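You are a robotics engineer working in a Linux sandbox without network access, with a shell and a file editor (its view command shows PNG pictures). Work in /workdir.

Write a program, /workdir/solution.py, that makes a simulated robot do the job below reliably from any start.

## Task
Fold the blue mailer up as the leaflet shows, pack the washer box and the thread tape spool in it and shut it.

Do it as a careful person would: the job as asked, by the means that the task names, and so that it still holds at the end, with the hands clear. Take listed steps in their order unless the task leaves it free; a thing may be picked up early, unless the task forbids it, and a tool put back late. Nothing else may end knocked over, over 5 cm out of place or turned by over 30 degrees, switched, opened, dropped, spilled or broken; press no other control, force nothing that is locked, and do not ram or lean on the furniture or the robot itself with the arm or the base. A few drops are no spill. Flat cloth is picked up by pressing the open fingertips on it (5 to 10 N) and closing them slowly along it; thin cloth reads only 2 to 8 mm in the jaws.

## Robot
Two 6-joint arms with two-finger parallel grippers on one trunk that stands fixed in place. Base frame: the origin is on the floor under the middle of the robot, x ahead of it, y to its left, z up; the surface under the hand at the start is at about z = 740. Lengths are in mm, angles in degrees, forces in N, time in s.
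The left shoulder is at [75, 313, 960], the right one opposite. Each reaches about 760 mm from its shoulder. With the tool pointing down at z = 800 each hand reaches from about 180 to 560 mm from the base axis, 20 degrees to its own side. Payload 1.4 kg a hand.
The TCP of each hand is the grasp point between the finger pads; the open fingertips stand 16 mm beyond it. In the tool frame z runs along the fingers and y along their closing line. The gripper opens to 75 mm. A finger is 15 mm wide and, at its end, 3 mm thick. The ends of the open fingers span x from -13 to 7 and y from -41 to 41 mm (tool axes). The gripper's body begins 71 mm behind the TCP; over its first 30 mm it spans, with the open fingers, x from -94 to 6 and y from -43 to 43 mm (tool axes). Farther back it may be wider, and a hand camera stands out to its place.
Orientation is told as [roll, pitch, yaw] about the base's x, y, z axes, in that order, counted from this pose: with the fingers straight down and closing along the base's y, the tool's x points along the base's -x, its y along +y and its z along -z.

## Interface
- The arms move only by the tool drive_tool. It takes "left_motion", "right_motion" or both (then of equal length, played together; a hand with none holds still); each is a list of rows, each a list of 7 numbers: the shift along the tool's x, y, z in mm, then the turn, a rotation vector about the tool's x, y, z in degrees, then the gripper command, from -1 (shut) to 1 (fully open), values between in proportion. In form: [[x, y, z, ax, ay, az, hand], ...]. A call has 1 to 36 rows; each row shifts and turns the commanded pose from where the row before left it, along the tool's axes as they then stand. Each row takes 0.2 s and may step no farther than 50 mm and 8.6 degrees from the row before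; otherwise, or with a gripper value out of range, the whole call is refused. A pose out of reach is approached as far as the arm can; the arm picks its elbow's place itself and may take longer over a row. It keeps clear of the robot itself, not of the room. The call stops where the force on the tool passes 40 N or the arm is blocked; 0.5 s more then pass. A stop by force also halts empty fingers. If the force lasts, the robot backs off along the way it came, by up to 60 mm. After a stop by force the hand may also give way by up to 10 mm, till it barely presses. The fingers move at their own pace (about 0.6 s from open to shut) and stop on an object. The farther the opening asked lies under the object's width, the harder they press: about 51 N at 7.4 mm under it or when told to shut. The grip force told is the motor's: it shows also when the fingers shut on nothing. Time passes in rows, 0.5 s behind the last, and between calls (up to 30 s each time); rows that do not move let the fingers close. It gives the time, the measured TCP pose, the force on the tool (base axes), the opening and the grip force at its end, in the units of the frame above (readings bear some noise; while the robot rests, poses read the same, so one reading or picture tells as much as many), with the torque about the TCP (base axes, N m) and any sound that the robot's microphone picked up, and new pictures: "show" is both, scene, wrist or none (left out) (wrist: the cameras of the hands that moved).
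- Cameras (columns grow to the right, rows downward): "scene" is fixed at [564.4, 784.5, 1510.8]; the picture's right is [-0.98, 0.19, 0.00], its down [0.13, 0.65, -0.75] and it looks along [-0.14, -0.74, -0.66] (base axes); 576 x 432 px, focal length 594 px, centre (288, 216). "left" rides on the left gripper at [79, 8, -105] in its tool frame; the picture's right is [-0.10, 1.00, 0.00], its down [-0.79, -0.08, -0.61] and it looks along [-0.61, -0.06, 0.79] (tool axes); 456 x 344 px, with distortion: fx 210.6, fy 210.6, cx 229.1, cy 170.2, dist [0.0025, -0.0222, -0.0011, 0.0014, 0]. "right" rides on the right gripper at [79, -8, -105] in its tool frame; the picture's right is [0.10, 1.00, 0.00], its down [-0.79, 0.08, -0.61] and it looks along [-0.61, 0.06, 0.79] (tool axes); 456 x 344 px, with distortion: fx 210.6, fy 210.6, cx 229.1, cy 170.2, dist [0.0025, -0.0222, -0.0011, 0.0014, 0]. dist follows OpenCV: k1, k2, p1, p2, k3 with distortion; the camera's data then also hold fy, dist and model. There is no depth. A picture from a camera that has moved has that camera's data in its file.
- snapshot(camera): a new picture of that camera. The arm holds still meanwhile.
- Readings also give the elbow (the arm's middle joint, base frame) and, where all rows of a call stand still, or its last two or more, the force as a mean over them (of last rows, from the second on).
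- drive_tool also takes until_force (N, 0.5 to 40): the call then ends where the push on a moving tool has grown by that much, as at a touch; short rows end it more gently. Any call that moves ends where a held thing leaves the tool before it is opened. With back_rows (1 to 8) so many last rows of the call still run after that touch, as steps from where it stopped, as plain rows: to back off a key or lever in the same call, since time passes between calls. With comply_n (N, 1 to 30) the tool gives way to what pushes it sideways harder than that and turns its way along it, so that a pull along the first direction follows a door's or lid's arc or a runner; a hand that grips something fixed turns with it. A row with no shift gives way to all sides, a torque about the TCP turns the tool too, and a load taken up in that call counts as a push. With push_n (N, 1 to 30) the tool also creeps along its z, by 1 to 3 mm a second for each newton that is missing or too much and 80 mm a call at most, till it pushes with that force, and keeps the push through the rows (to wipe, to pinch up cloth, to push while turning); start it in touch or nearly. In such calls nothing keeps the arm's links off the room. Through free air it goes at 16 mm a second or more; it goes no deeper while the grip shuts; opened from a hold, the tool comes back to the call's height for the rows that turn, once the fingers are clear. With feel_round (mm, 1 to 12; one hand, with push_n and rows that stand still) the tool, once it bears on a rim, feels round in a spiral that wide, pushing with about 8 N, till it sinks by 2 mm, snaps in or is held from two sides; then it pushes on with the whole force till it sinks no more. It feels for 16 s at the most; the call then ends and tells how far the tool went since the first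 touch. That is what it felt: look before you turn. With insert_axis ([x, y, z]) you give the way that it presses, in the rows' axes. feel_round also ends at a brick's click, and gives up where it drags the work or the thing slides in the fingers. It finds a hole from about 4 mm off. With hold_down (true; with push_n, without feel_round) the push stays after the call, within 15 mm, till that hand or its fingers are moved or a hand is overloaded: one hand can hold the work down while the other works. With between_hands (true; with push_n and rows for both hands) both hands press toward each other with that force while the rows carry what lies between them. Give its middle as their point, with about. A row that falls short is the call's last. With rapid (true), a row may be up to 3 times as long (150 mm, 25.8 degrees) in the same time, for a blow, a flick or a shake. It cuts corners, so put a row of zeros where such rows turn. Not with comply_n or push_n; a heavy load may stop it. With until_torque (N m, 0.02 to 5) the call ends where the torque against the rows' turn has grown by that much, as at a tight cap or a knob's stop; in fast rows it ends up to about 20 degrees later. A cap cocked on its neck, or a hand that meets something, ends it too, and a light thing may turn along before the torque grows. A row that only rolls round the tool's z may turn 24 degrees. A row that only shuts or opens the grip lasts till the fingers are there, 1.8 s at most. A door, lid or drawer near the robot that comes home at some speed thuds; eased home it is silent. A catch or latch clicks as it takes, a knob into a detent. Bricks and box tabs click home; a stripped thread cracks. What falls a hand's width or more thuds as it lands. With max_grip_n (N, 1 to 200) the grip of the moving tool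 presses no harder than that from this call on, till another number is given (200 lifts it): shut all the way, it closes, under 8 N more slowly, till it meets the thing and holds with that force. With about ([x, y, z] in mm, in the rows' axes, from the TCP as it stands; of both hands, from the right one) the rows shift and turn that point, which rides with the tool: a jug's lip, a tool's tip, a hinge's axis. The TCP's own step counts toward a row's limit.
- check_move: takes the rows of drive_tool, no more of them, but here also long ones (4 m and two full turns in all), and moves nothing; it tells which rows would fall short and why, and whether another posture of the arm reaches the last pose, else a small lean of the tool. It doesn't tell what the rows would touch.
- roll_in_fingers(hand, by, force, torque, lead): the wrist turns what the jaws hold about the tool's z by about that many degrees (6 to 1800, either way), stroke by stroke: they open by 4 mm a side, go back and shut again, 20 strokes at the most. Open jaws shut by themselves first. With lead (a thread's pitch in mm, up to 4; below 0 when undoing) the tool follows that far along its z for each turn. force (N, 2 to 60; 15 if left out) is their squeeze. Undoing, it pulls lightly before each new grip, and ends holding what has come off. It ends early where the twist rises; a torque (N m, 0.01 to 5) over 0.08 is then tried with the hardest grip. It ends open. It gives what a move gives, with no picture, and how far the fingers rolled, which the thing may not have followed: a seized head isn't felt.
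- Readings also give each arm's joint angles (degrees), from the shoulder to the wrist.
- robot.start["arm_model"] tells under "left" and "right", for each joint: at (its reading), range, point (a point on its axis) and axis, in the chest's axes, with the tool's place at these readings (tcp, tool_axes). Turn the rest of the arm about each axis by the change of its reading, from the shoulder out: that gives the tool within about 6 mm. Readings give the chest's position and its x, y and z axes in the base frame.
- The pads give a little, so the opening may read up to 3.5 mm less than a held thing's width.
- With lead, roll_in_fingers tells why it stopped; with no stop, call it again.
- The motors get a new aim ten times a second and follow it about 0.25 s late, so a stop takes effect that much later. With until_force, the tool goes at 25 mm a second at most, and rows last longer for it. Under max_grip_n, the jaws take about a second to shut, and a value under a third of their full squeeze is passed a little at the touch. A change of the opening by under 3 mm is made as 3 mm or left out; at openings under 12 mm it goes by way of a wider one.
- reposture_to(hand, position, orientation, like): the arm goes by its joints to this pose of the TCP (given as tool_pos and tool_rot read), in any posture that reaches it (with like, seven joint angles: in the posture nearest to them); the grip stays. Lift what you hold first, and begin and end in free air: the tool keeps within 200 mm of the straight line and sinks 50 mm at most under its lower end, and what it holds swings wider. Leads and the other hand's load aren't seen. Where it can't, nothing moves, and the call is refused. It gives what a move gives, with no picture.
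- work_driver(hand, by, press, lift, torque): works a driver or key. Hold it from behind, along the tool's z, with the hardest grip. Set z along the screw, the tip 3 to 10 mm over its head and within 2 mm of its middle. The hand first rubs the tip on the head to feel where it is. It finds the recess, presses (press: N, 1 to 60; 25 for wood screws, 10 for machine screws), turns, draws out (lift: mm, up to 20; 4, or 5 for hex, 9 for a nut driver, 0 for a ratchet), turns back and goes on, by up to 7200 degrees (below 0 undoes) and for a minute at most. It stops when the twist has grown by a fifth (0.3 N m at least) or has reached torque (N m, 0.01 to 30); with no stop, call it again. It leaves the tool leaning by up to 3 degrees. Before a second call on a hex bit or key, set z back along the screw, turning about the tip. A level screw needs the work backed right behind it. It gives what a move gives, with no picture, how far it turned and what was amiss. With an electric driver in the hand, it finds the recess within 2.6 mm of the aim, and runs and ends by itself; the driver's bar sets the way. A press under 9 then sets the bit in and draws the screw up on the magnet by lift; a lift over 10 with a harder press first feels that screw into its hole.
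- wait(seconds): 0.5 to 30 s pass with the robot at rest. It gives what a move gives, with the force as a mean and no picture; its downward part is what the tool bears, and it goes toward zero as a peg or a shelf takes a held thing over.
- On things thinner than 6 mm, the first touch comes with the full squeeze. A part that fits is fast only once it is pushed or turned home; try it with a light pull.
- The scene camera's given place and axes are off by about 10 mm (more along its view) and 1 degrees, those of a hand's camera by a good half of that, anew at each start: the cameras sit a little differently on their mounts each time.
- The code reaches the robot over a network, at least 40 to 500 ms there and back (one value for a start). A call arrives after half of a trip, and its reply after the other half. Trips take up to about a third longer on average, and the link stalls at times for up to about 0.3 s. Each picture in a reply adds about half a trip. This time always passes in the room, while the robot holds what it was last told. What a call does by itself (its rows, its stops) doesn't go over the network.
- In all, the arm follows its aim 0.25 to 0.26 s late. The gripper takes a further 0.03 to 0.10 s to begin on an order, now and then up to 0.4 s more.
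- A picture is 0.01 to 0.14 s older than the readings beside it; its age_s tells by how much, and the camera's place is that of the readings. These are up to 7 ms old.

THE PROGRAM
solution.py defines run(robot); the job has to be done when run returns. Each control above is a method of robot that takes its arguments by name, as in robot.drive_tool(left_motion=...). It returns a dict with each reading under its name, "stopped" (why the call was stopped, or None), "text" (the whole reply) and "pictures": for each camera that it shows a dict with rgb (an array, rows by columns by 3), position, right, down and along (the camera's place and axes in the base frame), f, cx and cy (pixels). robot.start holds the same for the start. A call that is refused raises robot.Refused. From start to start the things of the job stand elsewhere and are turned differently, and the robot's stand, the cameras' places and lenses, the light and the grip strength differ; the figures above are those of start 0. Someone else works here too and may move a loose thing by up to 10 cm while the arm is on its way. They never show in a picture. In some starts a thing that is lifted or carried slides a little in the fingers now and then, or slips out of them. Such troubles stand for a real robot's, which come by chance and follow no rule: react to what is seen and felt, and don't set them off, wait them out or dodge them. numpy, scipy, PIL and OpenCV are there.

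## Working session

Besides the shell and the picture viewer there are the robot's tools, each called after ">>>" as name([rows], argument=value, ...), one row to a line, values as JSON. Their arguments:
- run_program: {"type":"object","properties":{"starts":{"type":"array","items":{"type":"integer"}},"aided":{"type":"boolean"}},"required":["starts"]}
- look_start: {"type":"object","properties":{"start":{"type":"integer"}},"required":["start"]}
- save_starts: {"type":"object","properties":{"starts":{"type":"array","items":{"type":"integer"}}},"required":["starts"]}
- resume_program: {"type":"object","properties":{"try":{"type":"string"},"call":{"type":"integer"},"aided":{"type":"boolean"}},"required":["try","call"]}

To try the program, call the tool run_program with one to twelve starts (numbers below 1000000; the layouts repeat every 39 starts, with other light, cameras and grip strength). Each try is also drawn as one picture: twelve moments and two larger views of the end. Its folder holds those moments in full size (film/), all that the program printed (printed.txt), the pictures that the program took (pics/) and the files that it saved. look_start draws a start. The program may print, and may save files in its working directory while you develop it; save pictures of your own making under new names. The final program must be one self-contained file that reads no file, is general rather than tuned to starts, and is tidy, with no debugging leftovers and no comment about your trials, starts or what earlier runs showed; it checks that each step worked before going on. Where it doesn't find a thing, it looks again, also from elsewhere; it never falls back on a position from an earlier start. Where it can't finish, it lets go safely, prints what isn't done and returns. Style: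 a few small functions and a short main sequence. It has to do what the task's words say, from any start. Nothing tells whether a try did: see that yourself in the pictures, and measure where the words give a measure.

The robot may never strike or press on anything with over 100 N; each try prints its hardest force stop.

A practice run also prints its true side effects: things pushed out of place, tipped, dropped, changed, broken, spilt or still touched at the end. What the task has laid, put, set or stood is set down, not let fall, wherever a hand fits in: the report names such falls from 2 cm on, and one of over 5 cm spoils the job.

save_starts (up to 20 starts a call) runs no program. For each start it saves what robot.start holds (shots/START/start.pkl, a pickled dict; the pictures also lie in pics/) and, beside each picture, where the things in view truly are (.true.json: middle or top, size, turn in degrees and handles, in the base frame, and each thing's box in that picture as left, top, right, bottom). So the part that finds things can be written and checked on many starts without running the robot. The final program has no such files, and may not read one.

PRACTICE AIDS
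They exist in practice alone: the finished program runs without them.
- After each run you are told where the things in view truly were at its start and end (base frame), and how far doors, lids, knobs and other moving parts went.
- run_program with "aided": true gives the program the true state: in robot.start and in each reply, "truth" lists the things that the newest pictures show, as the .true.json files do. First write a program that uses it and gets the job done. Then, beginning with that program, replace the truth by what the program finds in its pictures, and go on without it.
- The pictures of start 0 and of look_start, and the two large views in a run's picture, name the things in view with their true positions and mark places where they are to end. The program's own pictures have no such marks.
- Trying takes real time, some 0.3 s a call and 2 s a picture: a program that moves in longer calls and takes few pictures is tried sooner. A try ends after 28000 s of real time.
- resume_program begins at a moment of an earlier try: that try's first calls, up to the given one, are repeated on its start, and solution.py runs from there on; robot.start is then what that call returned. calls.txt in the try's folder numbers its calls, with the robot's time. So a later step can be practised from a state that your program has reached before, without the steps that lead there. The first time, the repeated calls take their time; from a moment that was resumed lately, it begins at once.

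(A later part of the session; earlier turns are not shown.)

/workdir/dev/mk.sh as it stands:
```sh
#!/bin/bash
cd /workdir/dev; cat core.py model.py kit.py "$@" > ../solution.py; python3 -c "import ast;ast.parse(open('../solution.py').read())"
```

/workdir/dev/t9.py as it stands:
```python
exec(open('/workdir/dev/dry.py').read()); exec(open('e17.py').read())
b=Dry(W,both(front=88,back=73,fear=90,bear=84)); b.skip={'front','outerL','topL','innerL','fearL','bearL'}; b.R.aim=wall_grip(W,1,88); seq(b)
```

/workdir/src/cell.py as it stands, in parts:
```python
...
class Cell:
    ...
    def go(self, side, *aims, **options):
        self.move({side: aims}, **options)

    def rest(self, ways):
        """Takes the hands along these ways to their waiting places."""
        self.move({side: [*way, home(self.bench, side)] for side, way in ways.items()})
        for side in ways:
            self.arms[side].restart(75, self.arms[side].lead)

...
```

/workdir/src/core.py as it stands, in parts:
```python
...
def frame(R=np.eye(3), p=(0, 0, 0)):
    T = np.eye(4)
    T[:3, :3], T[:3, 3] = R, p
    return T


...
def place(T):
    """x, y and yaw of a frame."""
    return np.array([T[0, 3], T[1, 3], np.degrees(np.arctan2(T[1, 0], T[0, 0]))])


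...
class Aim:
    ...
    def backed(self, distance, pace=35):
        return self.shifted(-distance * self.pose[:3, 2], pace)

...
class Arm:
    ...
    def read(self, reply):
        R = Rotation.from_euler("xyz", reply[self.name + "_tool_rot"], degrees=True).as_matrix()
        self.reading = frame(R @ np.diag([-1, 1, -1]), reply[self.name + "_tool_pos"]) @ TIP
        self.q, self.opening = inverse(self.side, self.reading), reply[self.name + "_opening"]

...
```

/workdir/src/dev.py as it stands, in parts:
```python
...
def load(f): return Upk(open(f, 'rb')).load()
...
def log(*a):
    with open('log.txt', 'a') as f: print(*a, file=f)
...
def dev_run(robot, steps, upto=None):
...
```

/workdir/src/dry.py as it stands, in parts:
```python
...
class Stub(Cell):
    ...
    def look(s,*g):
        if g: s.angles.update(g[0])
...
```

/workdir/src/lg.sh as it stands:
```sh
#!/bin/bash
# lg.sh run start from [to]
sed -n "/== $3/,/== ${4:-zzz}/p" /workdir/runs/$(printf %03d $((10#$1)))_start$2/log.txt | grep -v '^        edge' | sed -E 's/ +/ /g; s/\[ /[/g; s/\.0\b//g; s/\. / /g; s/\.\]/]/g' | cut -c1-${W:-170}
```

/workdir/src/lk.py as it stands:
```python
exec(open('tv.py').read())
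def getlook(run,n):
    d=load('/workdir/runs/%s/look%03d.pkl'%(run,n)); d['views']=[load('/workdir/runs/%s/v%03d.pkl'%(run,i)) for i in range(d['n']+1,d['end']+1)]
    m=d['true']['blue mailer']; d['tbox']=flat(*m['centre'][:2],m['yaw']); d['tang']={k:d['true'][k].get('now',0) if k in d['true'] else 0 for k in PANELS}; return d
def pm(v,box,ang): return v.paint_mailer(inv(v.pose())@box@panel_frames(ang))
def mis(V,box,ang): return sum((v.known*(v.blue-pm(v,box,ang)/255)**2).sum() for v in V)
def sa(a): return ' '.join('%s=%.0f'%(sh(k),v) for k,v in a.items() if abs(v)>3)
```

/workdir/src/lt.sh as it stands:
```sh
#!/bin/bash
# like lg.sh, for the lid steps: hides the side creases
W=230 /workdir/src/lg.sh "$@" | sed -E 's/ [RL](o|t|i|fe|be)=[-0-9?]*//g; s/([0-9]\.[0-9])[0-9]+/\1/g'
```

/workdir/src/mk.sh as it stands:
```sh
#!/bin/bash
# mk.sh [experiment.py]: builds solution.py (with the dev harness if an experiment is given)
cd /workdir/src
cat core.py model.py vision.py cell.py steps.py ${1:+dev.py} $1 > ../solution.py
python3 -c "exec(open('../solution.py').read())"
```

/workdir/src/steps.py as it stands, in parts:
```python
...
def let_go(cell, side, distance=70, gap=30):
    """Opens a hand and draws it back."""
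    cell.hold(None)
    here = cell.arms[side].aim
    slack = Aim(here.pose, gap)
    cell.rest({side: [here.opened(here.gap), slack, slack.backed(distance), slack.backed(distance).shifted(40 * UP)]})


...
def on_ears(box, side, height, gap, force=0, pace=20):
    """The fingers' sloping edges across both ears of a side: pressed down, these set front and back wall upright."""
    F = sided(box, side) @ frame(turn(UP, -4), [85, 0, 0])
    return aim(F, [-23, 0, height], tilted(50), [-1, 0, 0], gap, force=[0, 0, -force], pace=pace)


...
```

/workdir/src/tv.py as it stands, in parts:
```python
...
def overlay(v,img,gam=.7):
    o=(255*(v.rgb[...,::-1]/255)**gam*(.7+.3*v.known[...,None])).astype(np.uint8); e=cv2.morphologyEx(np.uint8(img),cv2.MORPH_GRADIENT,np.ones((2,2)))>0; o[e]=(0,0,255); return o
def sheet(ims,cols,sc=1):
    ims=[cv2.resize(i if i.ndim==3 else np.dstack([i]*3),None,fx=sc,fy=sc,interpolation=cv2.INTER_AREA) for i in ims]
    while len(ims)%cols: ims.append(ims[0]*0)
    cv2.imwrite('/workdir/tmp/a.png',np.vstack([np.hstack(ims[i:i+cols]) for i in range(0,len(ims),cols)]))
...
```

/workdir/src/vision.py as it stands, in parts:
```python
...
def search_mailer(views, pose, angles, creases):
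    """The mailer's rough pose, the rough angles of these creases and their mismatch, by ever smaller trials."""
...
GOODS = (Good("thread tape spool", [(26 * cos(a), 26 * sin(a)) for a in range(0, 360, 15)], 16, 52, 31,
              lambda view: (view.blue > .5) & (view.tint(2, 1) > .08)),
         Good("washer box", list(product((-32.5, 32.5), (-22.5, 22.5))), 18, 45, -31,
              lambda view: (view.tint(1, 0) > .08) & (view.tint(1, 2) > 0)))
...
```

```bash
cd /workdir/src; cat > t12.py <<'E'
exec(open('lk.py').read())
d=getlook('057_start36',81); V=d['views']
ims=[overlay(v,pm(v,d['box2'],d['angles2'])) for v in V]+[overlay(v,pm(v,d['tbox'],{**d['tang'],'front':82,'back':42})) for v in V]
print(mis(V,d['box2'],d['angles2']), mis(V,d['box2'],{**d['angles2'],'front':82}), sa(d['angles2']))
p,a,m=search_mailer(V,d['box'],{**d['angles'],'front':81,'back':45},('front','back')); print(place(p),sa(a),m)
for f in range(40,160,10): print(f, mis(V,p,{**a,'front':f}))
v=load('/workdir/runs/057_start29/v011.pkl'); ims+=[v.rgb[...,::-1], np.uint8(255*GOODS[0].shows(v)*v.known)]
sheet(ims,2,1.3)
E
python3 t12.py
```

```text
6288.671533224104 6350.158350170521 front=151 back=42
[ 401.7    9.8 -100. ] front=135 back=45 1139.4037292267276
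40 14367.24405799284
50 11807.390422026063
60 10305.032948742057
70 9631.055274019385
80 9411.640718822735
90 9231.954610770936
100 9519.498850385095
110 9380.257821446652
120 9226.523773366953
130 9120.602557311202
140 8928.24405799284
150 8825.22871837988
```

View /workdir/tmp/a.png

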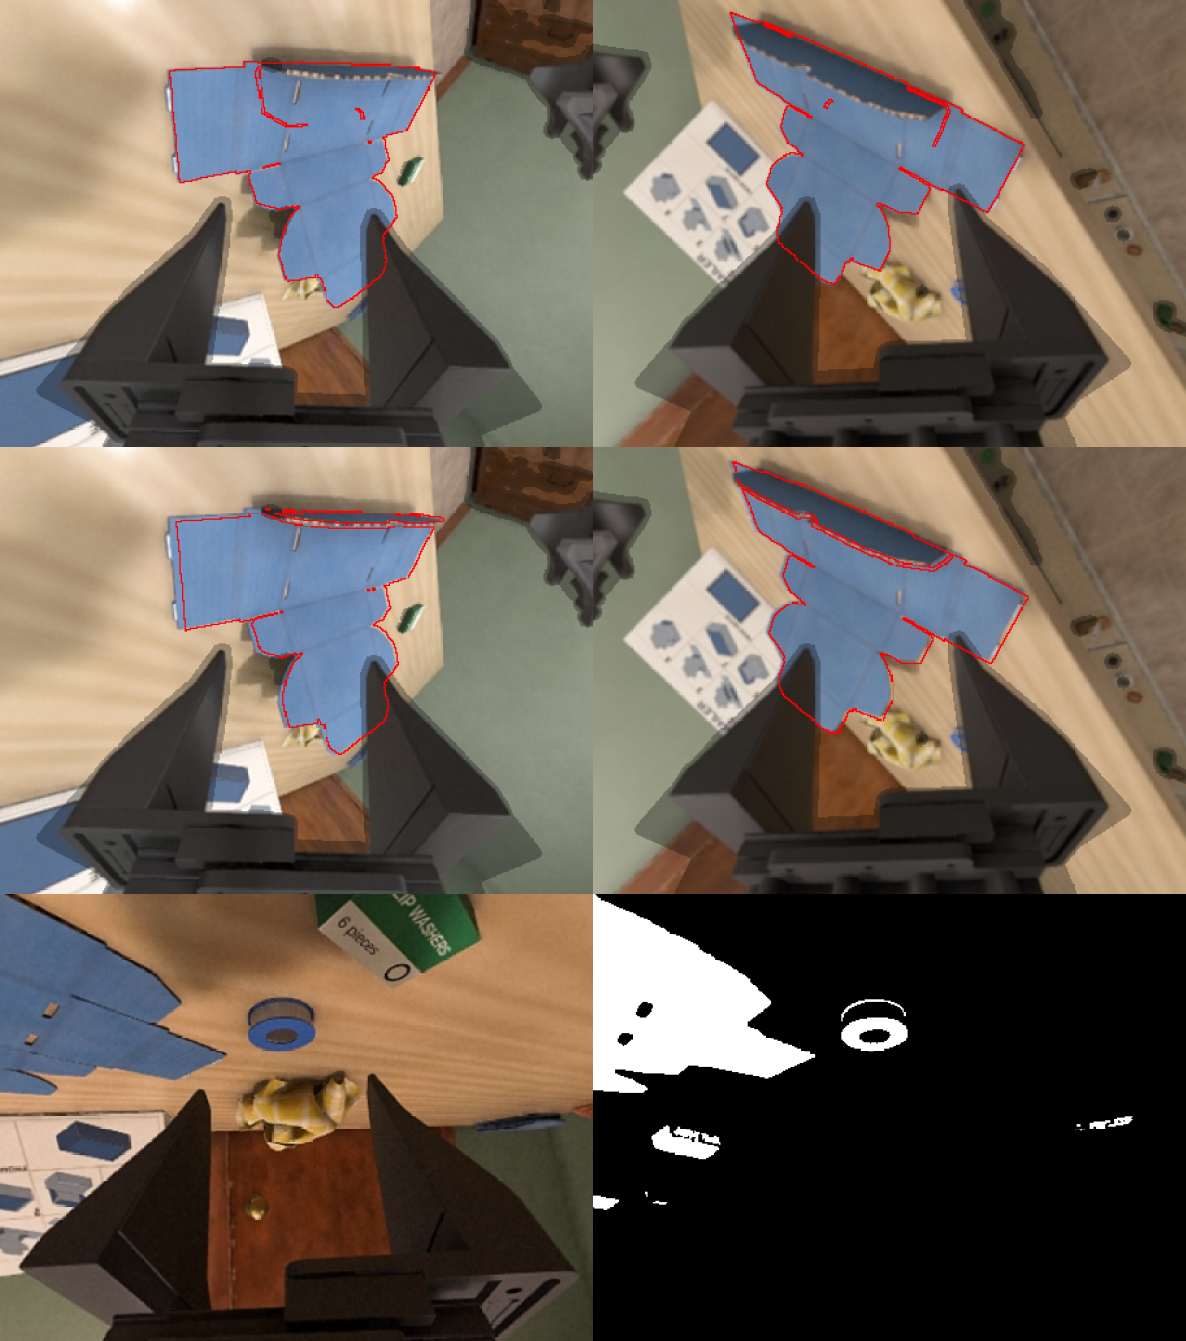

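```bash
cd /workdir/src; W=190 ./lg.sh 57 18 sideL zzz | grep -v TEXT | head -42; python3 - <<'E'
exec(open('lk.py').read())
d=getlook('057_start36',81)
for k in ('front','left front ear','left top','flap'): print(d['true'][k])
E
```

```text
== sideL (call 92)
 #94 raise_side:1069 t298 r p[53 -54 57] e[0.3 2 2.8] o2.5
 #95 raise_side:1070 t300 l p[-186 -3 47] e[-0.6 -1 0.8] o0
 #96 raise_side:1072 t302 r p[45 -54 39] e[-0.1 1.2 3.4] o2.5
 #97 raise_side:1073 t304 l p[-100 -1 86] e[0.4 -0.2 0.8] o54.1
 #98 fold_side:1132 t307 l p[-67 3 56] e[0.5 3.5 4 ] o48.1
 #99 let_go:979 t312 r p[191 -51 150] e[-0.7 -0.3 0.2] o74.7
 #100 hold_upright:1093 t318 r p[63 2 60] e[1.4 0.6 -0.5] o47.3
 true [398, -23, 741] -93 t0 front=86 back=73? Rfe=100 Rbe=95 Lo=90 Lt=68 Li=27 Lfe=90 Lbe=96
 #102 fold_side:1138 t320 l p[-75 6 41] e[3.9 6 9.9] o21.9
 #103 pinch_side:1102 t321 l p[-68 4 6] e[-0.4 3.8 1.8] o39
 true [398, -23, 741] -93 t0 front=86 back=78 Rfe=101 Rbe=96 Lo=88 Lt=61 Li=89 Lfe=90 Lbe=89
 #105 pinch_side:1104 t324 l p[-77 2 12] e[5.6 1.8 0.3] o19.8
 true [396, -22, 745] -92 t2 front=86 back=79 Rfe=105 Rbe=98 Lo=89 Lt=59 Li=110 Lfe=89 Lbe=89
 #107 pinch_side:1107 t325 l p[-80 2 13] e[2.6 1.9 0.8] o13.5
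 true [396, -22, 745] -92 t2 front=86 back=79 Rfe=106 Rbe=98 Lo=90 Lt=58 Li=117 Lfe=90 Lbe=90
 #109 pinch_side:1107 t327 l p[-82 1 12] e[0.6 1.3 0.1] o8.9
 true [396, -22, 744] -92 t2 front=86 back=80 Rfe=106 Rbe=98 Lo=90 Lt=58 Li=121 Lfe=90 Lbe=90
 #111 pinch_side:1108 t329 l p[-84 -2 5] e[-0.7 -2.3 -6.8] o8.7
 true [395, -22, 741] -92 t0 front=86 back=80 Rfe=104 Rbe=96 Lo=90 Lt=59 Li=120 Lfe=90 Lbe=90
 #114 pinch_side:1111 t334 l p[-82 -0 9] e[0.8 -0.3 -2.6] o18.1
 true [395, -22, 742] -92 t0 front=86 back=80 Rfe=104 Rbe=97 Lo=90 Lt=56 Li=118 Lfe=90 Lbe=90
 #116 pinch_side:1112 t336 l p[-81 -0 87] e[1.9 -0.2 0.6] o59.9
 true [396, -20, 742] -92 t0 front=86 back=80? Rfe=102 Rbe=96 Lo=52 Lt=39 Li=71 Lfe=90 Lbe=85
 #118 pinch_side:1113 t339 l p[-190 -53 149] e[-0.8 -0.2 -1.1] o73
 true [396, -20, 741] -92 t0 front=86 back=80 Rfe=102 Rbe=96 Lo=52? Lt=39 Li=71 Lfe=90? Lbe=85?
 #120 press_side:1121 t345 l p[-83 -6 58] e[-2.4 -6.4 -3.2] o0
 #122 press_side:1123 t353 l p[-189 -50 152] e[0.2 2.3 1.7] o74.7
 #123 fold_side:1142 t358 r p[191 -48 153] e[-0.2 2.7 3.4] o74.9
 LOOK 125 fold_side:1145 cpu 1.4 est [401.6 -19.9 -91.7] front=82 back=81 Rt=5 Rfe=98 Rbe=89 Lo=53 Lt=47 Li=62 Lfe=92 Lbe=86
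 true [396, -20, 741] -92 t0 front=86? back=81? Rfe=96 Rbe=90 Lo=52 Lt=39 Li=71 Lfe=90 Lbe=88
TROUBLE fold_side the tabs haven't clicked home
 #126 get_clear:1458 t362 r p[228 -64 247] e[0.4 -1.7 -1.1] o74.9
 #127 get_clear:1459 t363 r p[190 -56 148] e[-0.1 -3.1 -1.6] o74.9
 #128 get_clear:1458 t366 l p[-227 -61 245] e[0.2 -1.2 -1.5] o74.7
 #129 get_clear:1459 t367 l p[-190 -52 151] e[0.5 -1.7 0.7] o74.7
 LOOK 131 attempt:1467 cpu 1.5 est [400.8 -20.3 -91.7] front=82 back=81 Rt=4 Rfe=99 Rbe=90 Lo=53 Lt=48 Li=62 Lfe=92 Lbe=86
 true [396, -20, 741] -92 t0 front=82? back=80? Rfe=96 Rbe=90 Lo=52 Lt=39 Li=71 Lfe=90 Lbe=88
 #132 take_front_wall:1009 t375 r p[44 -52 36] e[0 4.4 0.9] o2.5
 LOOK 133 take_front_wall:1014 cpu 0.8 est [402.6 -19 -92 ] front=87 back=79 Rt=5 Rfe=99 Rbe=88 Lo=53 Lt=49 Li=63 Lfe=92 Lbe=86
 true [398, -18, 742] -92 t0 front=87 back=78 Rfe=96 Rbe=90 Lo=52? Lt=39 Li=71 Lfe=90 Lbe=88?
 #134 fold_side:1135 t380 l p[-76 5 55] e[-6.1 5.1 9.5] o45
{'name': 'blue mailer front wall', 'centre': [349.0, 17.0, 770.0], 'moves': 'turns', 'axis': [0.15, 0.99, 0.0], 'pivot': [353.0, 17.0, 741.0], 'now': 82.0, 'shut_open': [90.0, 0.0]}
{'name': 'blue mailer left front ear', 'centre': [365.0, 125.0, 769.0], 'handles': [[368.0, 143.0, 765.0]], 'moves': 'turns', 'axis': [0.14, -0.02, -0.99], 'pivot': [361.0, 101.0, 771.0], 'now': -1.1, 'shut_open': [90.0, 0.0]}
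{'name': 'blue mailer left wall top', 'centre': [429.0, 157.0, 742.0], 'moves': 'turns', 'axis': [0.99, -0.15, 0.0], 'pivot': [428.0, 153.0, 742.0], 'now': -0.1, 'shut_open': [90.0, 0.0]}
{'name': 'blue mailer tuck flap', 'centre': [615.0, 6.0, 742.0], 'handles': [[630.0, -4.0, 742.0]], 'moves': 'turns', 'axis': [-0.52, -0.85, 0.0], 'pivot': [593.0, 19.0, 742.0], 'now': 0.5, 'shut_open': [90.0, 0.0]}
```

```bash
cd /workdir/src; cat > x2.py <<'E'
def tests(cell):
    let_go(cell,1); cell.look()
    for g0,g1,f,dy in ((74,44,8,0),(74,34,8,0),(74,34,12,0),(60,30,8,0),(74,34,5,0),(74,34,8,5),(74,34,8,-5)):
        box=cell.box@frame(p=[0,dy,0]); side=1; log('VARIANT',g0,g1,f,dy)
        cell.go(side, on_ears(box, side, 110, g0, pace=35).backed(30), on_ears(box, side, 80, g0), on_ears(box, side, 65, g0, 3, 10), on_ears(box, side, 62, g0, f, 10))
        cell.go(side, *(on_ears(box, side, 60, g, f, 10) for g in np.linspace(g0,g1,5)[1:]))
        cell.look()
        cell.rest({side:[on_ears(box, side, 64, g1), on_ears(box, side, 90, g1).backed(30)]})
        cell.look()
STEPS=(("sideL",tests),("end",None))
PEEK=('tests',)
def DO(cell,step,*a): step(cell,*a)
def run(robot): dev_run(robot,STEPS,'end')
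E
./mk.sh x2.py; ls ../runs/057_start18/st_*
```

```text
../runs/057_start18/st_007_clearS.pkl
../runs/057_start18/st_007_clearW.pkl
../runs/057_start18/st_019_slide.pkl
../runs/057_start18/st_025_measure.pkl
../runs/057_start18/st_040_slide2.pkl
../runs/057_start18/st_040_swing.pkl
../runs/057_start18/st_048_front.pkl
../runs/057_start18/st_052_back.pkl
../runs/057_start18/st_058_earRF.pkl
../runs/057_start18/st_065_earRB.pkl
../runs/057_start18/st_069_earLF.pkl
../runs/057_start18/st_078_earLB.pkl
../runs/057_start18/st_092_sideL.pkl
```

>>> resume_program(try="057_start18", call=92, aided=true)

```text
start 18: the program ran to its end; ended at 417 s after 73 calls; force stops 0; side effects: none; picture: runs/058_start18/film.png
truly, at the start (base frame, mm): blue mailer middle [421.0, -96.0, 741.0], turned -135.0 degrees; washer box middle [581.0, 189.0, 749.0], turned 152.0 degrees; blue mailer inside top [424.0, -99.0, 743.0], turned -135.0 degrees; thread tape spool middle [665.0, 78.0, 748.0], turned 45.0 degrees; blue mailer right front ear middle [287.0, -115.0, 741.0], turned to -0.0 degrees (shut 90.0, open 0.0); blue mailer right outer wall middle [338.0, -179.0, 741.0], turned to -0.0 degrees (shut 90.0, open 0.0); blue mailer right wall top middle [315.0, -202.0, 741.0], turned to 0.0 degrees (shut 90.0, open 0.0); blue mailer front wall middle [363.0, -37.0, 741.0], turned to 0.0 degrees (shut 90.0, open 0.0); blue mailer right inner wall middle [293.0, -224.0, 741.0], turned to 0.0 degrees (shut 90.0, open 0.0); blue mailer right back ear middle [402.0, -230.0, 741.0], turned to 0.0 degrees (shut 90.0, open 0.0); blue mailer back wall middle [480.0, -155.0, 741.0], turned to -0.0 degrees (shut 90.0, open 0.0); blue mailer left front ear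 middle [440.0, 39.0, 741.0], turned to -0.0 degrees (shut 90.0, open 0.0); blue mailer left outer wall middle [504.0, -13.0, 741.0], turned to -0.0 degrees (shut 90.0, open 0.0); blue mailer right lid wing middle [468.0, -282.0, 741.0], turned to 0.0 degrees (shut 90.0, open 0.0); blue mailer lid middle [537.0, -212.0, 741.0], turned to -0.0 degrees (shut 90.0, open 0.0); blue mailer left back ear middle [556.0, -77.0, 741.0], turned to 0.0 degrees (shut 90.0, open 0.0)
truly, at the end (base frame, mm): blue mailer middle [417.0, -20.0, 741.0], turned -90.0 degrees; washer box middle [594.0, 219.0, 749.0], turned 171.0 degrees; blue mailer inside top [421.0, -20.0, 743.0], turned -90.0 degrees; thread tape spool middle [665.0, 78.0, 748.0], turned 45.0 degrees; blue mailer left inner wall middle [418.0, 162.0, 742.0], turned to 0.5 degrees (shut 90.0, open 0.0); blue mailer left front ear middle [383.0, 65.0, 772.0], turned to 89.4 degrees (shut 90.0, open 0.0); blue mailer right inner wall middle [417.0, -202.0, 743.0], turned to 0.4 degrees (shut 90.0, open 0.0); blue mailer right front ear middle [383.0, -103.0, 772.0], turned to 95.6 degrees (shut 90.0, open 0.0); blue mailer left wall top middle [418.0, 130.0, 742.0], turned to 0.2 degrees (shut 90.0, open 0.0); blue mailer right wall top middle [417.0, -170.0, 742.0], turned to 1.0 degrees (shut 90.0, open 0.0); blue mailer left lid wing middle [495.0, 78.0, 850.0], turned to 0.0 degrees (shut 90.0, open 0.0); blue mailer left outer wall middle [418.0, 97.0, 741.0], turned to -0.0 degrees (shut 90.0, open 0.0); blue mailer right outer wall middle [417.0, -138.0, 742.0], turned to 0.7 degrees (shut 90.0, open 0.0); blue mailer right lid wing middle [494.0, -118.0, 850.0], turned to -0.1 degrees (shut 90.0, open 0.0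); blue mailer left back ear middle [454.0, 66.0, 773.0], turned to 87.9 degrees (shut 90.0, open 0.0); blue mailer right back ear middle [453.0, -105.0, 773.0], turned to 90.0 degrees (shut 90.0, open 0.0)
truly, parts that move: blue mailer right front ear turns from 90 (shut) to 0 (open) degrees: -0 at the start, -4.3 to 162.7 on the way, 95.6 at the end; blue mailer right outer wall turns from 90 (shut) to 0 (open) degrees: -0 at the start, -0 to 2.6 on the way, 0.7 at the end; blue mailer right wall top turns from 90 (shut) to 0 (open) degrees: 0 at the start, -0.2 to 2.4 on the way, 1 at the end; blue mailer front wall turns from 90 (shut) to 0 (open) degrees: 0 at the start, 0 to 137.9 on the way, 92.7 at the end; blue mailer right inner wall turns from 90 (shut) to 0 (open) degrees: 0 at the start, 0 to 0.4 on the way, 0.4 at the end; blue mailer right back ear turns from 90 (shut) to 0 (open) degrees: 0 at the start, -3.7 to 153.2 on the way, 90 at the end; blue mailer back wall turns from 90 (shut) to 0 (open) degrees: -0 at the start, -0 to 137.5 on the way, 78.3 at the end; blue mailer left front ear turns from 90 (shut) to 0 (open) degrees: -0 at the start, -4.3 to 152.8 on the way, 89.4 at the end
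```

```bash
cd /workdir/src; W=190 ./lg.sh 58 18 sideL zzz | sed -E 's/ cpu [0-9.]*//; s/ (tests|let_go):[0-9]*//' 
```

```text
== sideL (call 92)
 #93 t300 r p[190 -52 150] e[-0.6 -0.3 -0 ] o75
 LOOK 95 est [400.9 -20.6 -92.1] front=82 back=73 Rt=4 Rfe=99 Rbe=90 Lfe=92 Lbe=88
 true [396, -22, 741] -93 t0 front=87? back=72? Rfe=95 Rbe=90 Lfe=90 Lbe=88
VARIANT 74 44 8 0
 #96 t308 r p[64 1 63] e[2.2 -0.7 1.1] o74.9
 true [396, -22, 741] -92 t0 front=82 back=71 Rfe=96 Rbe=95 Lfe=90 Lbe=88
 #98 t310 r p[64 0 59] e[1.8 -1.2 -1 ] o44.1
 true [399, -22, 741] -92 t0 front=93 back=80 Rfe=96 Rbe=90 Lfe=90 Lbe=88?
 LOOK 101 est [406.7 -19.7 -91.8] front=92 back=80 Rt=5 Rfe=95 Rbe=89 Lfe=92 Lbe=89
 true [399, -22, 741] -92 t0 front=93 back=80 Rfe=96 Rbe=90 Lfe=90 Lbe=88?
 #102 t317 r p[189 -54 154] e[-0.8 3.1 3.9] o75
 true [399, -22, 741] -92 t0 front=93? back=80? Rfe=96 Rbe=90 Lfe=90 Lbe=88
 LOOK 105 est [404.3 -20.9 -91.8] front=83 back=80 Rt=4 Rfe=97 Rbe=90 Lfe=92 Lbe=89
 true [399, -22, 741] -92 t0 front=93? back=80? Rfe=96 Rbe=90 Lfe=90 Lbe=88
VARIANT 74 34 8 0
 #106 t324 r p[64 -4 62] e[2.2 -5.8 -0.1] o74.9
 true [400, -21, 741] -92 t0 front=82 back=80 Rfe=100 Rbe=95 Lfe=90 Lbe=88?
 #108 t326 r p[63 -6 60] e[1 -7.6 -0.5] o33.8
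 true [407, -21, 741] -91 t0 front=93 back=78 Rfe=99 Rbe=90 Lfe=90 Lbe=88
 LOOK 111 est [415.2 -19 -90.5] front=92 back=79 Rt=5 Rfe=98 Rbe=89 Lfe=93 Lbe=89
 true [407, -21, 741] -91 t0 front=93 back=78 Rfe=99 Rbe=90 Lfe=90 Lbe=88
 #112 t333 r p[190 -74 148] e[-0.1 -4 -1.9] o75
 true [407, -21, 741] -91 t0 front=93? back=78? Rfe=96 Rbe=90 Lfe=90 Lbe=88
 LOOK 115 est [412.3 -19.8 -90.5] front=83 back=79 Rt=4 Rfe=99 Rbe=89 Lfe=93 Lbe=90
 true [407, -21, 741] -91 t0 front=93? back=78? Rfe=96 Rbe=90 Lfe=90 Lbe=88
VARIANT 74 34 12 0
 #116 t341 r p[66 7 62] e[4 5.4 -0.2] o74.9
 true [407, -21, 741] -91 t0 front=89 back=70 Rfe=97 Rbe=95 Lfe=90 Lbe=88
 #118 t344 r p[67 4 55] e[4.6 2.6 -5.5] o33.8
 true [408, -21, 741] -91 t0 front=85 back=93 Rfe=96 Rbe=98 Lfe=90? Lbe=88
 LOOK 121 est [413.5 -19.3 -90.5] front=86 back=88 lid=5 Rt=4 Rfe=95 Rbe=94 Lfe=93 Lbe=90
 true [408, -21, 741] -91 t0 front=85 back=93 Rfe=96 Rbe=98 Lfe=90? Lbe=88
 #122 t351 r p[190 -68 149] e[0.2 0.5 -0.9] o75
 true [407, -21, 741] -91 t0 front=85? back=93? Rfe=95 Rbe=90 Lfe=89 Lbe=88
 LOOK 125 est [412.8 -20.1 -90.5] front=82 back=81 Rt=5 Rfe=97 Rbe=91 Lfe=92 Lbe=90
 true [407, -21, 741] -91 t0 front=85? back=93? Rfe=95 Rbe=90 Lfe=89 Lbe=88
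VARIANT 60 30 8 0
 #126 t358 r p[66 2 62] e[4 0.2 -0.5] o59.7
 true [407, -21, 741] -91 t0 front=86 back=79 Rfe=100 Rbe=93 Lfe=89 Lbe=88
 #128 t360 r p[66 2 54] e[4.3 0.2 -6.2] o29.8
 true [408, -21, 741] -91 t0 front=89 back=90 Rfe=99 Rbe=94 Lfe=89 Lbe=88?
 LOOK 131 est [414.6 -19.2 -90.5] front=90 back=88 Rt=5 Rfe=98 Rbe=93 Lfe=92 Lbe=90
 true [408, -21, 741] -91 t0 front=89 back=90 Rfe=99 Rbe=94 Lfe=89 Lbe=88?
 #132 t367 r p[190 -69 152] e[0.3 0.3 1.6] o75
 true [407, -21, 741] -91 t0 front=89? back=90? Rfe=96 Rbe=90 Lfe=89 Lbe=88
 LOOK 135 est [412 -20.6 -90.5] front=83 back=82 Rt=5 Rfe=98 Rbe=91 Lfe=92 Lbe=90
 true [407, -21, 741] -91 t0 front=89? back=90? Rfe=96 Rbe=90 Lfe=89 Lbe=88
VARIANT 74 34 5 0
 #136 t375 r p[63 1 64] e[1.4 -0.7 1.8] o74.9
 true [407, -21, 741] -91 t0 front=82 back=77 Rfe=97 Rbe=97 Lfe=89 Lbe=88
 #138 t377 r p[63 -1 60] e[1.2 -2.5 -0.4] o34.4
 true [412, -22, 741] -90 t0 front=93 back=79 Rfe=97 Rbe=90 Lfe=89 Lbe=88
 LOOK 141 est [419.5 -19.4 -89.9] front=92 back=80 Rt=5 Rfe=97 Rbe=89 Lfe=92 Lbe=90
 true [412, -22, 741] -90 t0 front=93 back=79 Rfe=97 Rbe=90 Lfe=89 Lbe=88
 #142 t384 r p[188 -77 150] e[-0.5 -0.4 -0.3] o74.9
 true [412, -22, 741] -90 t0 front=93? back=79? Rfe=96 Rbe=90 Lfe=89 Lbe=88
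 LOOK 145 est [416.1 -20.7 -90 ] front=83 back=80 Rt=5 Rfe=97 Rbe=89 Lfe=92 Lbe=90
 true [412, -22, 741] -90 t0 front=93? back=79? Rfe=96 Rbe=90 Lfe=89 Lbe=88
VARIANT 74 34 8 5
 #146 t392 r p[65 11 64] e[3.2 4 1.5] o74.7
 true [412, -22, 742] -90 t0 front=83 back=72 Rfe=96 Rbe=95 Lfe=89 Lbe=88
 #148 t393 r p[65 8 59] e[2.5 1.4 -1.4] o33.4
 true [409, -21, 741] -91 t0 front=82 back=93 Rfe=96 Rbe=98 Lfe=89? Lbe=88
 LOOK 151 est [413 -18.1 -90.5] front=85 back=87 lid=5 flap=5 Rt=5 Rfe=95 Rbe=97 Lfe=93 Lbe=90 Lw=4
 true [409, -21, 741] -91 t0 front=82 back=93 Rfe=96 Rbe=98 Lfe=89? Lbe=88
 #152 t400 r p[191 -68 150] e[-0 -0.2 -0.4] o75
 true [409, -21, 741] -91 t0 front=82? back=93? Rfe=96 Rbe=90 Lfe=89 Lbe=88
 LOOK 155 est [413.6 -20.2 -90.3] front=82 back=81 Rt=4 Rfe=97 Rbe=93 Lfe=92 Lbe=90
 true [409, -21, 741] -91 t0 front=82? back=93? Rfe=96 Rbe=90 Lfe=89 Lbe=88
VARIANT 74 34 8 -5
 #156 t408 r p[66 -6 62] e[3.9 -3 -0.3] o74.9
 true [409, -21, 741] -91 t0 front=82 back=80 Rfe=98 Rbe=93 Lfe=89 Lbe=88?
 #158 t410 r p[64 -7 60] e[2.2 -3.8 -0.3] o33.8
 true [417, -20, 741] -90 t0 front=93 back=78 Rfe=97 Rbe=90 Lfe=89 Lbe=88
 LOOK 161 est [424.7 -17.8 -89.7] front=92 back=79 Rt=5 Rfe=96 Rbe=89 Lfe=93 Lbe=90
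 true [417, -20, 741] -90 t0 front=93 back=78 Rfe=97 Rbe=90 Lfe=89 Lbe=88
 #162 t417 r p[190 -83 150] e[0.3 -0.7 0.5] o72.6
 true [417, -20, 741] -90 t0 front=93? back=78? Rfe=96 Rbe=90 Lfe=89 Lbe=88
 LOOK 165 est [422.2 -19 -89.6] front=83 back=79 Rt=4 Rfe=97 Rbe=89 Lfe=92 Lbe=90
 true [417, -20, 741] -90 t0 front=93? back=78? Rfe=96 Rbe=90 Lfe=89 Lbe=88
end 416.7
```

```bash
cd /workdir/src
cat dry.py t9.py; grep -n -A14 "def around_lid" old/steps_0545.py; grep -n -A22 "^def fold_side" old/steps_0545.py; W=150 ./lt.sh 49 0 sideL packS | grep -v TEXT | head -5;  W=190 ./lg.sh 49 0 sideL packS | grep -B1 -E "true|heard" | grep -v "^--" | cut -c1-170 | head -40
```

```text
exec(open('tv.py').read())
# dry run of a step on a stub cell: prints joints/leeway of each aim
class Stub(Cell):
    def __init__(s,y,angles={},verbose=False):
        s.arms=mkarms(); s.bench=s.box=flat(400,y,-90+y/10); s.angles={**dict.fromkeys(PANELS,0),**angles}; s.holder=s.held=s.grip=None; s.clicks=0; s.out=[]; s.goods={}
        for h,a in s.arms.items(): a.aim=home(s.box,h); a.q=a.wanted=inverse(h,a.aim.pose); a.opening=2.5; a.lead=np.zeros(6)
    def move(s,ways,**k):
        for h,w in ways.items():
            for a in w: s.out.append((caller(),h,a)); s.arms[h].aim=a; s.arms[h].q=inverse(h,a.pose)
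    def wait(s,t): pass
    def look(s,*g):
        if g: s.angles.update(g[0])
    def show(s,below=8):
        for c,h,a in s.out:
            l=leeway(h,a.pose)
            if l<below: print('  ',c,NAME[h][0],apply(inv(s.bench),a.pose[:3,3]).round(),inverse(h,a.pose).round(),'%.0f'%l)
        s.out=[]
def check(*a): pass
def handpts(gap):
    D=[0,2,8,16,26,36,46,56,72,87]; TH=[3,3.4,4.5,5.9,7.6,11.6,15.8,20,24,27]; XM=[-4,-6,-12,-20.6,-28.8,-37,-45.6,-54,-68,-72]
    P={'tip':[],'fing':[]}
    for d in np.arange(0,88,4.):
        for x in np.linspace(np.interp(d,D,XM),6,6):
            for y in (0,np.interp(d,D,TH)*np.interp(x,[np.interp(d,D,XM),6],[.5,1])):
                for s in(-1,1): P['tip' if d<25 else 'fing'].append([x,s*(gap/2+y),-d])
    P['palm']=np.mgrid[-94:7:10,-43:44:8.6,-117:-86:10].reshape(3,-1).T
    a=np.arange(0,360,30); P['cyl']=[[-44+32*cos(t),32*sin(t),-d] for t in a for d in range(117,200,12)]
    P['cam']=np.r_[np.mgrid[60:101:10,-22:23:11,-146:-109:12].reshape(3,-1).T,np.linspace([-10,0,-150],[80,0,-135],10)]
    return {k:np.array(v,float) for k,v in P.items()}
def armpts(side,q,gap):
    T=forward(side,q)[0]; H={k:apply(T,v) for k,v in handpts(gap).items()}
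    J5=apply(T,[-44,0,-182.3]); R=turn([0,0,side],q[0])@turn([0,1,0],q[1]+q[2]-90+q[3]); a=np.arange(0,360,30)
    H['hous']=np.array([J5+R@[32*cos(t),32*sin(t),d] for t in a for d in range(0,91,15)]+[J5+R@[-74+36*cos(t),w,36*sin(t)] for t in a for w in (-36,0,36)])
    return H
def pdist(X,poly):
    poly=np.array(poly,float); a=poly; b=np.roll(poly,-1,0); p=X[:,None,:2]
    t=np.clip(((p-a)*(b-a)).sum(-1)/(((b-a)**2).sum(-1)+1e-9),0,1); d=np.linalg.norm(p-a-t[...,None]*(b-a),axis=-1).min(1)
    ins=(((a[:,1]>p[...,1])!=(b[:,1]>p[...,1]))&(p[...,0]<(b[:,0]-a[:,0])*(p[...,1]-a[:,1])/(b[:,1]-a[:,1]+1e-12)+a[:,0])).sum(1)%2==1
    return np.hypot(np.where(ins,0,d),np.maximum(abs(X[:,2]-1.5)-1.5,0))
def sweep(c,angles,skip=(),near=12,tip=2,lee=8,n=3,pair=True):
    """clearances along the recorded ways, with the box at the bench"""
    from scipy.spatial import cKDTree
    fr=dict(zip(PANELS,c.bench@panel_frames(angles))); last=dict(getattr(c,'from_',{h:home(c.bench,h) for h in NAME}))
    clip=lambda h,a:np.clip(inverse(h,a.pose),*(JOINT_RANGE+[1,-1]).T)
    for who,h,a in c.out:
        out={}
        for s in np.linspace(0,1,n+1)[1:]:
            H=armpts(h,clip(h,last[h])*(1-s)+s*clip(h,a),last[h].gap*(1-s)+s*a.gap)
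            for k,X in H.items():
                for nme,F in fr.items():
                    if any(w in nme for w in skip) and k in('tip','fing'): continue
                    d=pdist(apply(inv(F),X),PANELS[nme][3]).min()
                    if d<(tip if k=='tip' else near if k!='fing' else near/2): out[k+':'+sh(nme)]=min(d,out.get(k+':'+sh(nme),99))
                if k!='tip' and X[:,2].min()-TABLE<near: out[k+':table']=min(X[:,2].min()-TABLE,out.get(k+':table',99))
            if pair:
                d=cKDTree(np.vstack(list(armpts(-h,clip(-h,last[-h]),last[-h].gap).values()))).query(np.vstack(list(H.values())))[0].min()
                if d<60: out['OTHER']=min(d,out.get('OTHER',99))
        last[h]=a; l=leeway(h,a.pose)
        if out or l<lee: print('  ',who,NAME[h][0],apply(inv(c.bench),a.pose[:3,3]).round(),('%s lee %.0f'%(inverse(h,a.pose).round(),l)) if l<lee else '',' '.join('%s=%.0f'%kv for kv in out.items()))
    c.out=[]; c.from_=last
exec(open('dry.py').read())
for y in (0,-76):
    for side in (1,-1):
      for wall in (1,-1):
        print('ear',y,side,wall); A=dict(front=86,back=74); c=Stub(y,A); c.holder=-side; fold_ear(c,side,wall); sweep(c,A,skip=[WALL[wall]+' ear'],near=14)
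    for side in (1,-1):
        print('hold',y,side); A=dict(front=82,back=74,**{named(s,w+' ear'):88 for s in NAME for w in ('front','back')}); c=Stub(y,A); hold_upright(c,side); sweep(c,A,skip=['ear'],near=20)
        A.update(front=90,back=90); c.go(-side, *(rolling(c.box, -side, *each) for each in ROLL[3:])); pinch_side(c,-side); press_side(c,-side); c.go(side,c.arms[side].aim); sweep(c,A,skip=['ear','floor','outer'],near=8,tip=-1)
        print('sprung'); A.update(front=88,back=84,**{named(side,k):v for k,v in zip(('outer','top','inner'),(52,48,63))}); c=Stub(y,A); around = rolling(c.box, side, *ROLL[3], 54, 18); c.go(side, around.backed(60, 40), around); sweep(c,A,near=20,tip=8)
309:def around_lid(box, side, angle, gap, out=0, pace=20):
310-    return aim(walled(box, side, 1, angle), [62 + out, 0, 112 + out / 3], tilted(70), UP, gap, pace=pace)
311-
312-
313-def pinch_side(cell, side):
314-    """Pinches the inner wall to the outer one just over the floor, and pushes its tabs to their slots."""
315-    def pinch(gap, height, force=0):
316-        return astride(F, [86.7 - gap if gap else 83, 0, height], 0, gap, [0, force / 4, -force])
317-    F, arm = sided(cell.box, side), cell.arms[side]
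318-    cell.go(side, pinch(30, 24, 1), pinch(36, 15, 1), pinch(38, 4, 3), max_grip_n=12)
319-    height = arm.pose()[2, 3] - TABLE + 5
320-    cell.go(side, *(pinch(gap, height) for gap in (38, 24, 12, 0, 0, 0)))
321-    for squeeze in (20, 30, 45):
322-        if arm.opening > 11:
323-            cell.go(side, pinch(0, height), pinch(0, height), max_grip_n=squeeze)
340:def fold_side(cell, side):
341-    """Raises the outer wall, and locks the inner wall over the ears while the other hand keeps the back upright."""
342-    creases, clicks = [named(side, part) for part in ("outer", "top", "inner")], cell.clicks
343-    take_front_wall(cell, -side)
344-    raise_side(cell, side)
345-    roll_in(cell, side, ROLL[:3])
346-    let_go(cell, -side)
347-    cell.go(-side, *(around_lid(cell.box, -side, *each) for each in
348-                     ((88, 70, 95, 40), (80, 70, 80), (80, 70), (84, 8), (92, 8))))
349-    roll_in(cell, side, ROLL[3:])
350-    pinch_side(cell, side)
351-    cell.angles.update(dict.fromkeys(creases, 90), front=87, back=88)
352-    cell.hold(-side)
353-    cell.look(dict.fromkeys(creases, 90), dict.fromkeys(creases, 54))
354-    check(cell.angles[creases[0]] > 78, "a side has sprung open")
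355-    press_side(cell, side)
356-    cell.hold(None)
357-    cell.rest({-side: [around_lid(cell.box, -side, 88, 60), around_lid(cell.box, -side, 88, 60, 95, 30)]})
358-    cell.look({creases[0]: 90})
359-    check(cell.clicks > clicks, "the tabs haven't clicked home")
360-
361-
362-# ---------------------------------------------------------------- the goods
== sideL (call 94)
 #96 raise_side:1051 t265 r p[54 -56 53] e[2.2 -0.5 -0.6] o2.5
 #97 raise_side:1052 t267 l p[-184 1 48] e[0.7 -0.3 1.7] o0
 #98 raise_side:1054 t268 r p[46 -56 38] e[0.1 -0.4 2 ] o2.5
 #99 raise_side:1055 t271 l p[-97 1 86] e[1.4 0.5 1.2] o54
 #100 roll_in:1066 t274 l p[-66 4 56] e[0.8 3.9 3.4] o48
 true [407, -2, 741] -90 t0 front=88 back=73 Rfe=94 Rbe=89 Lo=90 Lt=66 Li=30 Lfe=90 Lbe=101
 #104 roll_in:1066 t286 l p[-76 3 36] e[3.7 3.2 4.9] o16.2
 true [403, -5, 741] -94 t0 front=84 back=84 Rfe=94? Rbe=89 Lo=89 Lt=87 Li=77 Lfe=89 Lbe=89
 LOOK 114 fold_side:1113 cpu 0.9 est [396.8 2.6 -90 ] front=83 back=85 Rt=7 Ri=3 Rfe=96 Rbe=86 Rw=4 Lo=89 Lt=90 Li=90 Lfe=90 Lbe=89 Lw=-3
 true [398, 0, 741] -91 t0 front=83 back=84 Rfe=93 Rbe=89 Lo=90 Lt=74 Li=106 Lfe=90 Lbe=90
 TEXT 115 heard: click, click
 LOOK 120 fold_side:1118 cpu 1.7 est [396.7 4 -90 ] front=87 back=87 Rt=5 Rfe=96 Rbe=88 Rw=4 Lo=90 Lt=90 Li=90 Lfe=90 Lbe=89
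 true [398, 0, 741] -91 t0 front=88 back=87 Rfe=93 Rbe=89 Lo=90 Lt=89 Li=90 Lfe=89 Lbe=89
 LOOK 122 take_front_wall:1008 cpu 0.9 est [401.8 2.7 -90.1] front=88 back=88 Rt=4 Rfe=95 Rbe=90 Lo=92 Lt=90 Li=90 Lfe=90 Lbe=89
 true [404, -3, 741] -91 t0 front=88 back=88 Rfe=93 Rbe=89 Lo=90 Lt=89 Li=90 Lfe=90 Lbe=89
 #127 roll_in:1066 t341 r p[69 2 53] e[2.2 2.2 1.3] o48
 true [406, 3, 741] -90 t0 front=89 back=88? Ro=90 Rt=87 Ri=11 Rfe=93 Rbe=90 Lo=90 Lt=89 Li=90 Lfe=90 Lbe=89
 #131 roll_in:1066 t354 r p[76 2 33] e[-2.9 2.2 2.6] o21.8
 true [406, 7, 741] -90 t0 front=89 back=88? Ro=89 Rt=98 Ri=59 Rfe=90 Rbe=89 Lo=90? Lt=89 Li=90 Lfe=90? Lbe=90
 LOOK 140 fold_side:1113 cpu 0.9 est [401.1 8.9 -89.7] front=87 back=87 Ro=91 Rt=90 Ri=90 Rfe=95 Rbe=90 Lo=91 Lt=90 Li=90 Lfe=90 Lbe=89
 true [401, 2, 741] -90 t0 front=89 back=89 Ro=90 Rt=77 Ri=102 Rfe=90 Rbe=90 Lo=90 Lt=89 Li=90 Lfe=90 Lbe=90
 TEXT 141 heard: click, click
 LOOK 146 fold_side:1118 cpu 1.7 est [401 6 -89.5] front=88 back=88 Ro=92 Rt=89 Ri=89 Rfe=95 Rbe=92 Lo=91 Lt=90 Li=90 Lfe=91 Lbe=90
 true [401, 2, 741] -90 t0 front=89 back=89 Ro=90 Rt=92 Ri=87 Rfe=90 Rbe=90 Lo=90 Lt=89 Li=90 Lfe=90 Lbe=90
```

```bash
cd /workdir/src; for r in "49 18" "49 22" "50 18" "50 36" "50 4" "51 4"; do echo "#### $r"; W=190 ./lg.sh $r sideL packS | sed -n '/roll_in/,$p' | grep -E "true|heard|pinch_side|FAILED|==" | sed -E 's/ [RL](fe|be)=[-0-9?]*//g; s/ true \[[^]]*\] -?[0-9]*//' | cut -c1-120 | head -24; done
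```

```text
#### 49 18
 t0 front=88 back=74 Lo=90 Lt=67 Li=29
 t0 front=84 back=87 Lo=90 Lt=87 Li=71
 #94 pinch_side:1078 t286 l p[-70 3 6] e[-2 2.6 2.2] o39.1
 #95 pinch_side:1080 t289 l p[-84 -2 10] e[-0.5 -2.1 -1.5] o19.4
 #96 pinch_side:1083 t290 l p[-83 -2 10] e[0.1 -2.4 -1.4] o8.7
 #97 pinch_side:1084 t292 l p[-87 -6 4] e[-3.7 -5.9 -6.7] o8.6
 #99 pinch_side:1086 t297 l p[-84 -4 7] e[-6 -3.7 -4.5] o17.7
 #100 pinch_side:1087 t298 l p[-73 3 86] e[-1.7 2.7 1 ] o65.5
 #101 pinch_side:1088 t301 l p[-191 -56 151] e[-0.1 0.2 0.6] o74.7
 t0 front=82 back=82 Lo=52 Lt=48 Li=63
 t0 front=82 back=83 Lo=52 Lt=46 Li=64
FAILED sideL the tabs haven't clicked home
 t0 front=82? back=83? Lo=52 Lt=46 Li=64
#### 49 22
 t0 front=89 back=74 Lo=90 Lt=66 Li=29
 t0 front=84 back=88 Lo=89 Lt=90 Li=66
 #112 pinch_side:1078 t329 l p[-69 2 6] e[-1.6 2.2 2.4] o36.4
 #113 pinch_side:1080 t331 l p[-83 -2 11] e[-0.1 -1.8 -0.3] o23.1
 #114 pinch_side:1083 t332 l p[-84 -2 11] e[-0.7 -1.7 -0.4] o12.1
 #115 pinch_side:1083 t333 l p[-84 -2 11] e[-0.7 -1.7 -0.5] o8.7
 #116 pinch_side:1084 t335 l p[-89 -6 4] e[-5.8 -6.4 -7 ] o8.7
 #118 pinch_side:1086 t340 l p[-86 -5 7] e[-8.7 -5.1 -4.6] o18
 #119 pinch_side:1087 t342 l p[-74 4 88] e[-3.3 4.1 2.7] o66.1
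 #120 pinch_side:1088 t345 l p[-193 -47 150] e[-2 -0 -0.2] o75
 t0 front=83 back=87 Lo=90 Lt=74 Li=105
 TEXT 122 heard: click, click
 t0 front=88 back=88 Lo=90 Lt=94 Li=86
== sideR (call 125)
 t0 front=89 back=88 Lo=90 Lt=94 Li=86
 t0 front=89 back=88? Ro=90 Rt=91 Ri=11 Lo=90 Lt=94 Li=86
 t0 front=89 back=88? Ro=89 Rt=98 Ri=59 Lo=90? Lt=94 Li=86
 #140 pinch_side:1078 t401 r p[72 0 9] e[4.2 0.1 4.6] o38.8
 #141 pinch_side:1080 t403 r p[84 -3 12] e[1.3 -2.9 -1.5] o25.7
 #142 pinch_side:1083 t404 r p[84 -3 13] e[1.3 -2.6 -1 ] o17.2
 #143 pinch_side:1083 t406 r p[85 -3 12] e[2.1 -2.9 -1.3] o8.7
 #144 pinch_side:1084 t408 r p[89 -8 7] e[6.3 -8.4 -6.8] o8.7
 TEXT 146 heard: click, click
 #146 pinch_side:1086 t412 r p[89 -7 9] e[11.2 -7 -4.8] o17.5
#### 50 18
 t0 front=88 back=73 Lo=90 Lt=66 Li=28
 t0 front=83 back=84 Lo=90 Lt=80 Li=80
 #92 pinch_side:1080 t286 l p[-70 1 6] e[-1.8 1.4 2 ] o38.8
 t0 front=82 back=87 Lo=88 Lt=78 Li=73
 #94 pinch_side:1082 t289 l p[-83 -2 12] e[0.3 -2.2 0.5] o20.7
 t2 front=82 back=85 Lo=89 Lt=76 Li=94
 #96 pinch_side:1085 t290 l p[-85 -3 10] e[-1.9 -3.2 -0.8] o8.7
 t0 front=82 back=85 Lo=90 Lt=70 Li=110
 #98 pinch_side:1086 t293 l p[-88 -9 4] e[-5.2 -8.6 -6.8] o8.7
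 t0 front=82 back=85 Lo=90 Lt=71 Li=110
 #101 pinch_side:1088 t298 l p[-84 -5 7] e[-6.8 -4.8 -3.9] o17.9
 t0 front=82 back=85 Lo=90 Lt=72 Li=107
 #103 pinch_side:1089 t300 l p[-72 2 87] e[-0.7 1.8 2.1] o65.7
 t0 front=82 back=85 Lo=90 Lt=72 Li=107
 #105 pinch_side:1090 t303 l p[-191 -51 151] e[0.4 1.7 1.4] o74.7
 t0 front=82 back=85 Lo=90? Lt=72 Li=107?
 t0 front=82 back=85 Lo=90? Lt=72 Li=107?
 TEXT 108 heard: click, click
 t0 front=88? back=87? Lo=90 Lt=90 Li=90
== sideR (call 111)
 t0 front=88 back=88 Lo=90 Lt=90 Li=90
 t0 front=89 back=88? Ro=90 Rt=88 Ri=11 Lo=90 Lt=89 Li=90
 t0 front=89 back=88? Ro=89 Rt=98 Ri=60 Lo=90? Lt=89 Li=90?
 #126 pinch_side:1080 t360 r p[69 2 8] e[1.5 1.9 4 ] o36.3
#### 50 36
 t0 front=88 back=72 Lo=90 Lt=65 Li=31
 t0 front=84 back=84 Lo=90 Lt=88 Li=70
 #113 pinch_side:1080 t334 l p[-70 2 6] e[-1.8 2 2.2] o36.5
 t0 front=84 back=85 Lo=89 Lt=87 Li=66
 #115 pinch_side:1082 t336 l p[-83 -1 10] e[0.4 -1.4 -0.9] o19.1
 t1 front=83 back=85 Lo=89 Lt=74 Li=97
 #117 pinch_side:1085 t337 l p[-84 -2 10] e[-0.7 -2.2 -1.2] o8.6
 t0 front=83 back=86 Lo=90 Lt=70 Li=110
 #119 pinch_side:1086 t340 l p[-88 -8 5] e[-4.8 -7.7 -6.3] o8.6
 t0 front=83 back=86 Lo=90 Lt=71 Li=109
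 #122 pinch_side:1088 t345 l p[-85 -5 7] e[-7.5 -5.4 -4.6] o17.6
 t0 front=83 back=85 Lo=90 Lt=70 Li=109
 #124 pinch_side:1089 t347 l p[-72 3 87] e[-0.7 3.2 1.8] o66.1
 t0 front=83 back=84 Lo=52 Lt=48 Li=64
 #126 pinch_side:1090 t350 l p[-191 -52 150] e[0.7 1.6 0 ] o75
 t0 front=83 back=83 Lo=52? Lt=48 Li=64
 t0 front=82 back=83 Lo=52? Lt=48 Li=64
FAILED sideL a side has sprung open
 t0 front=82 back=83 Lo=52? Lt=48 Li=64
#### 50 4
#### 51 4
```

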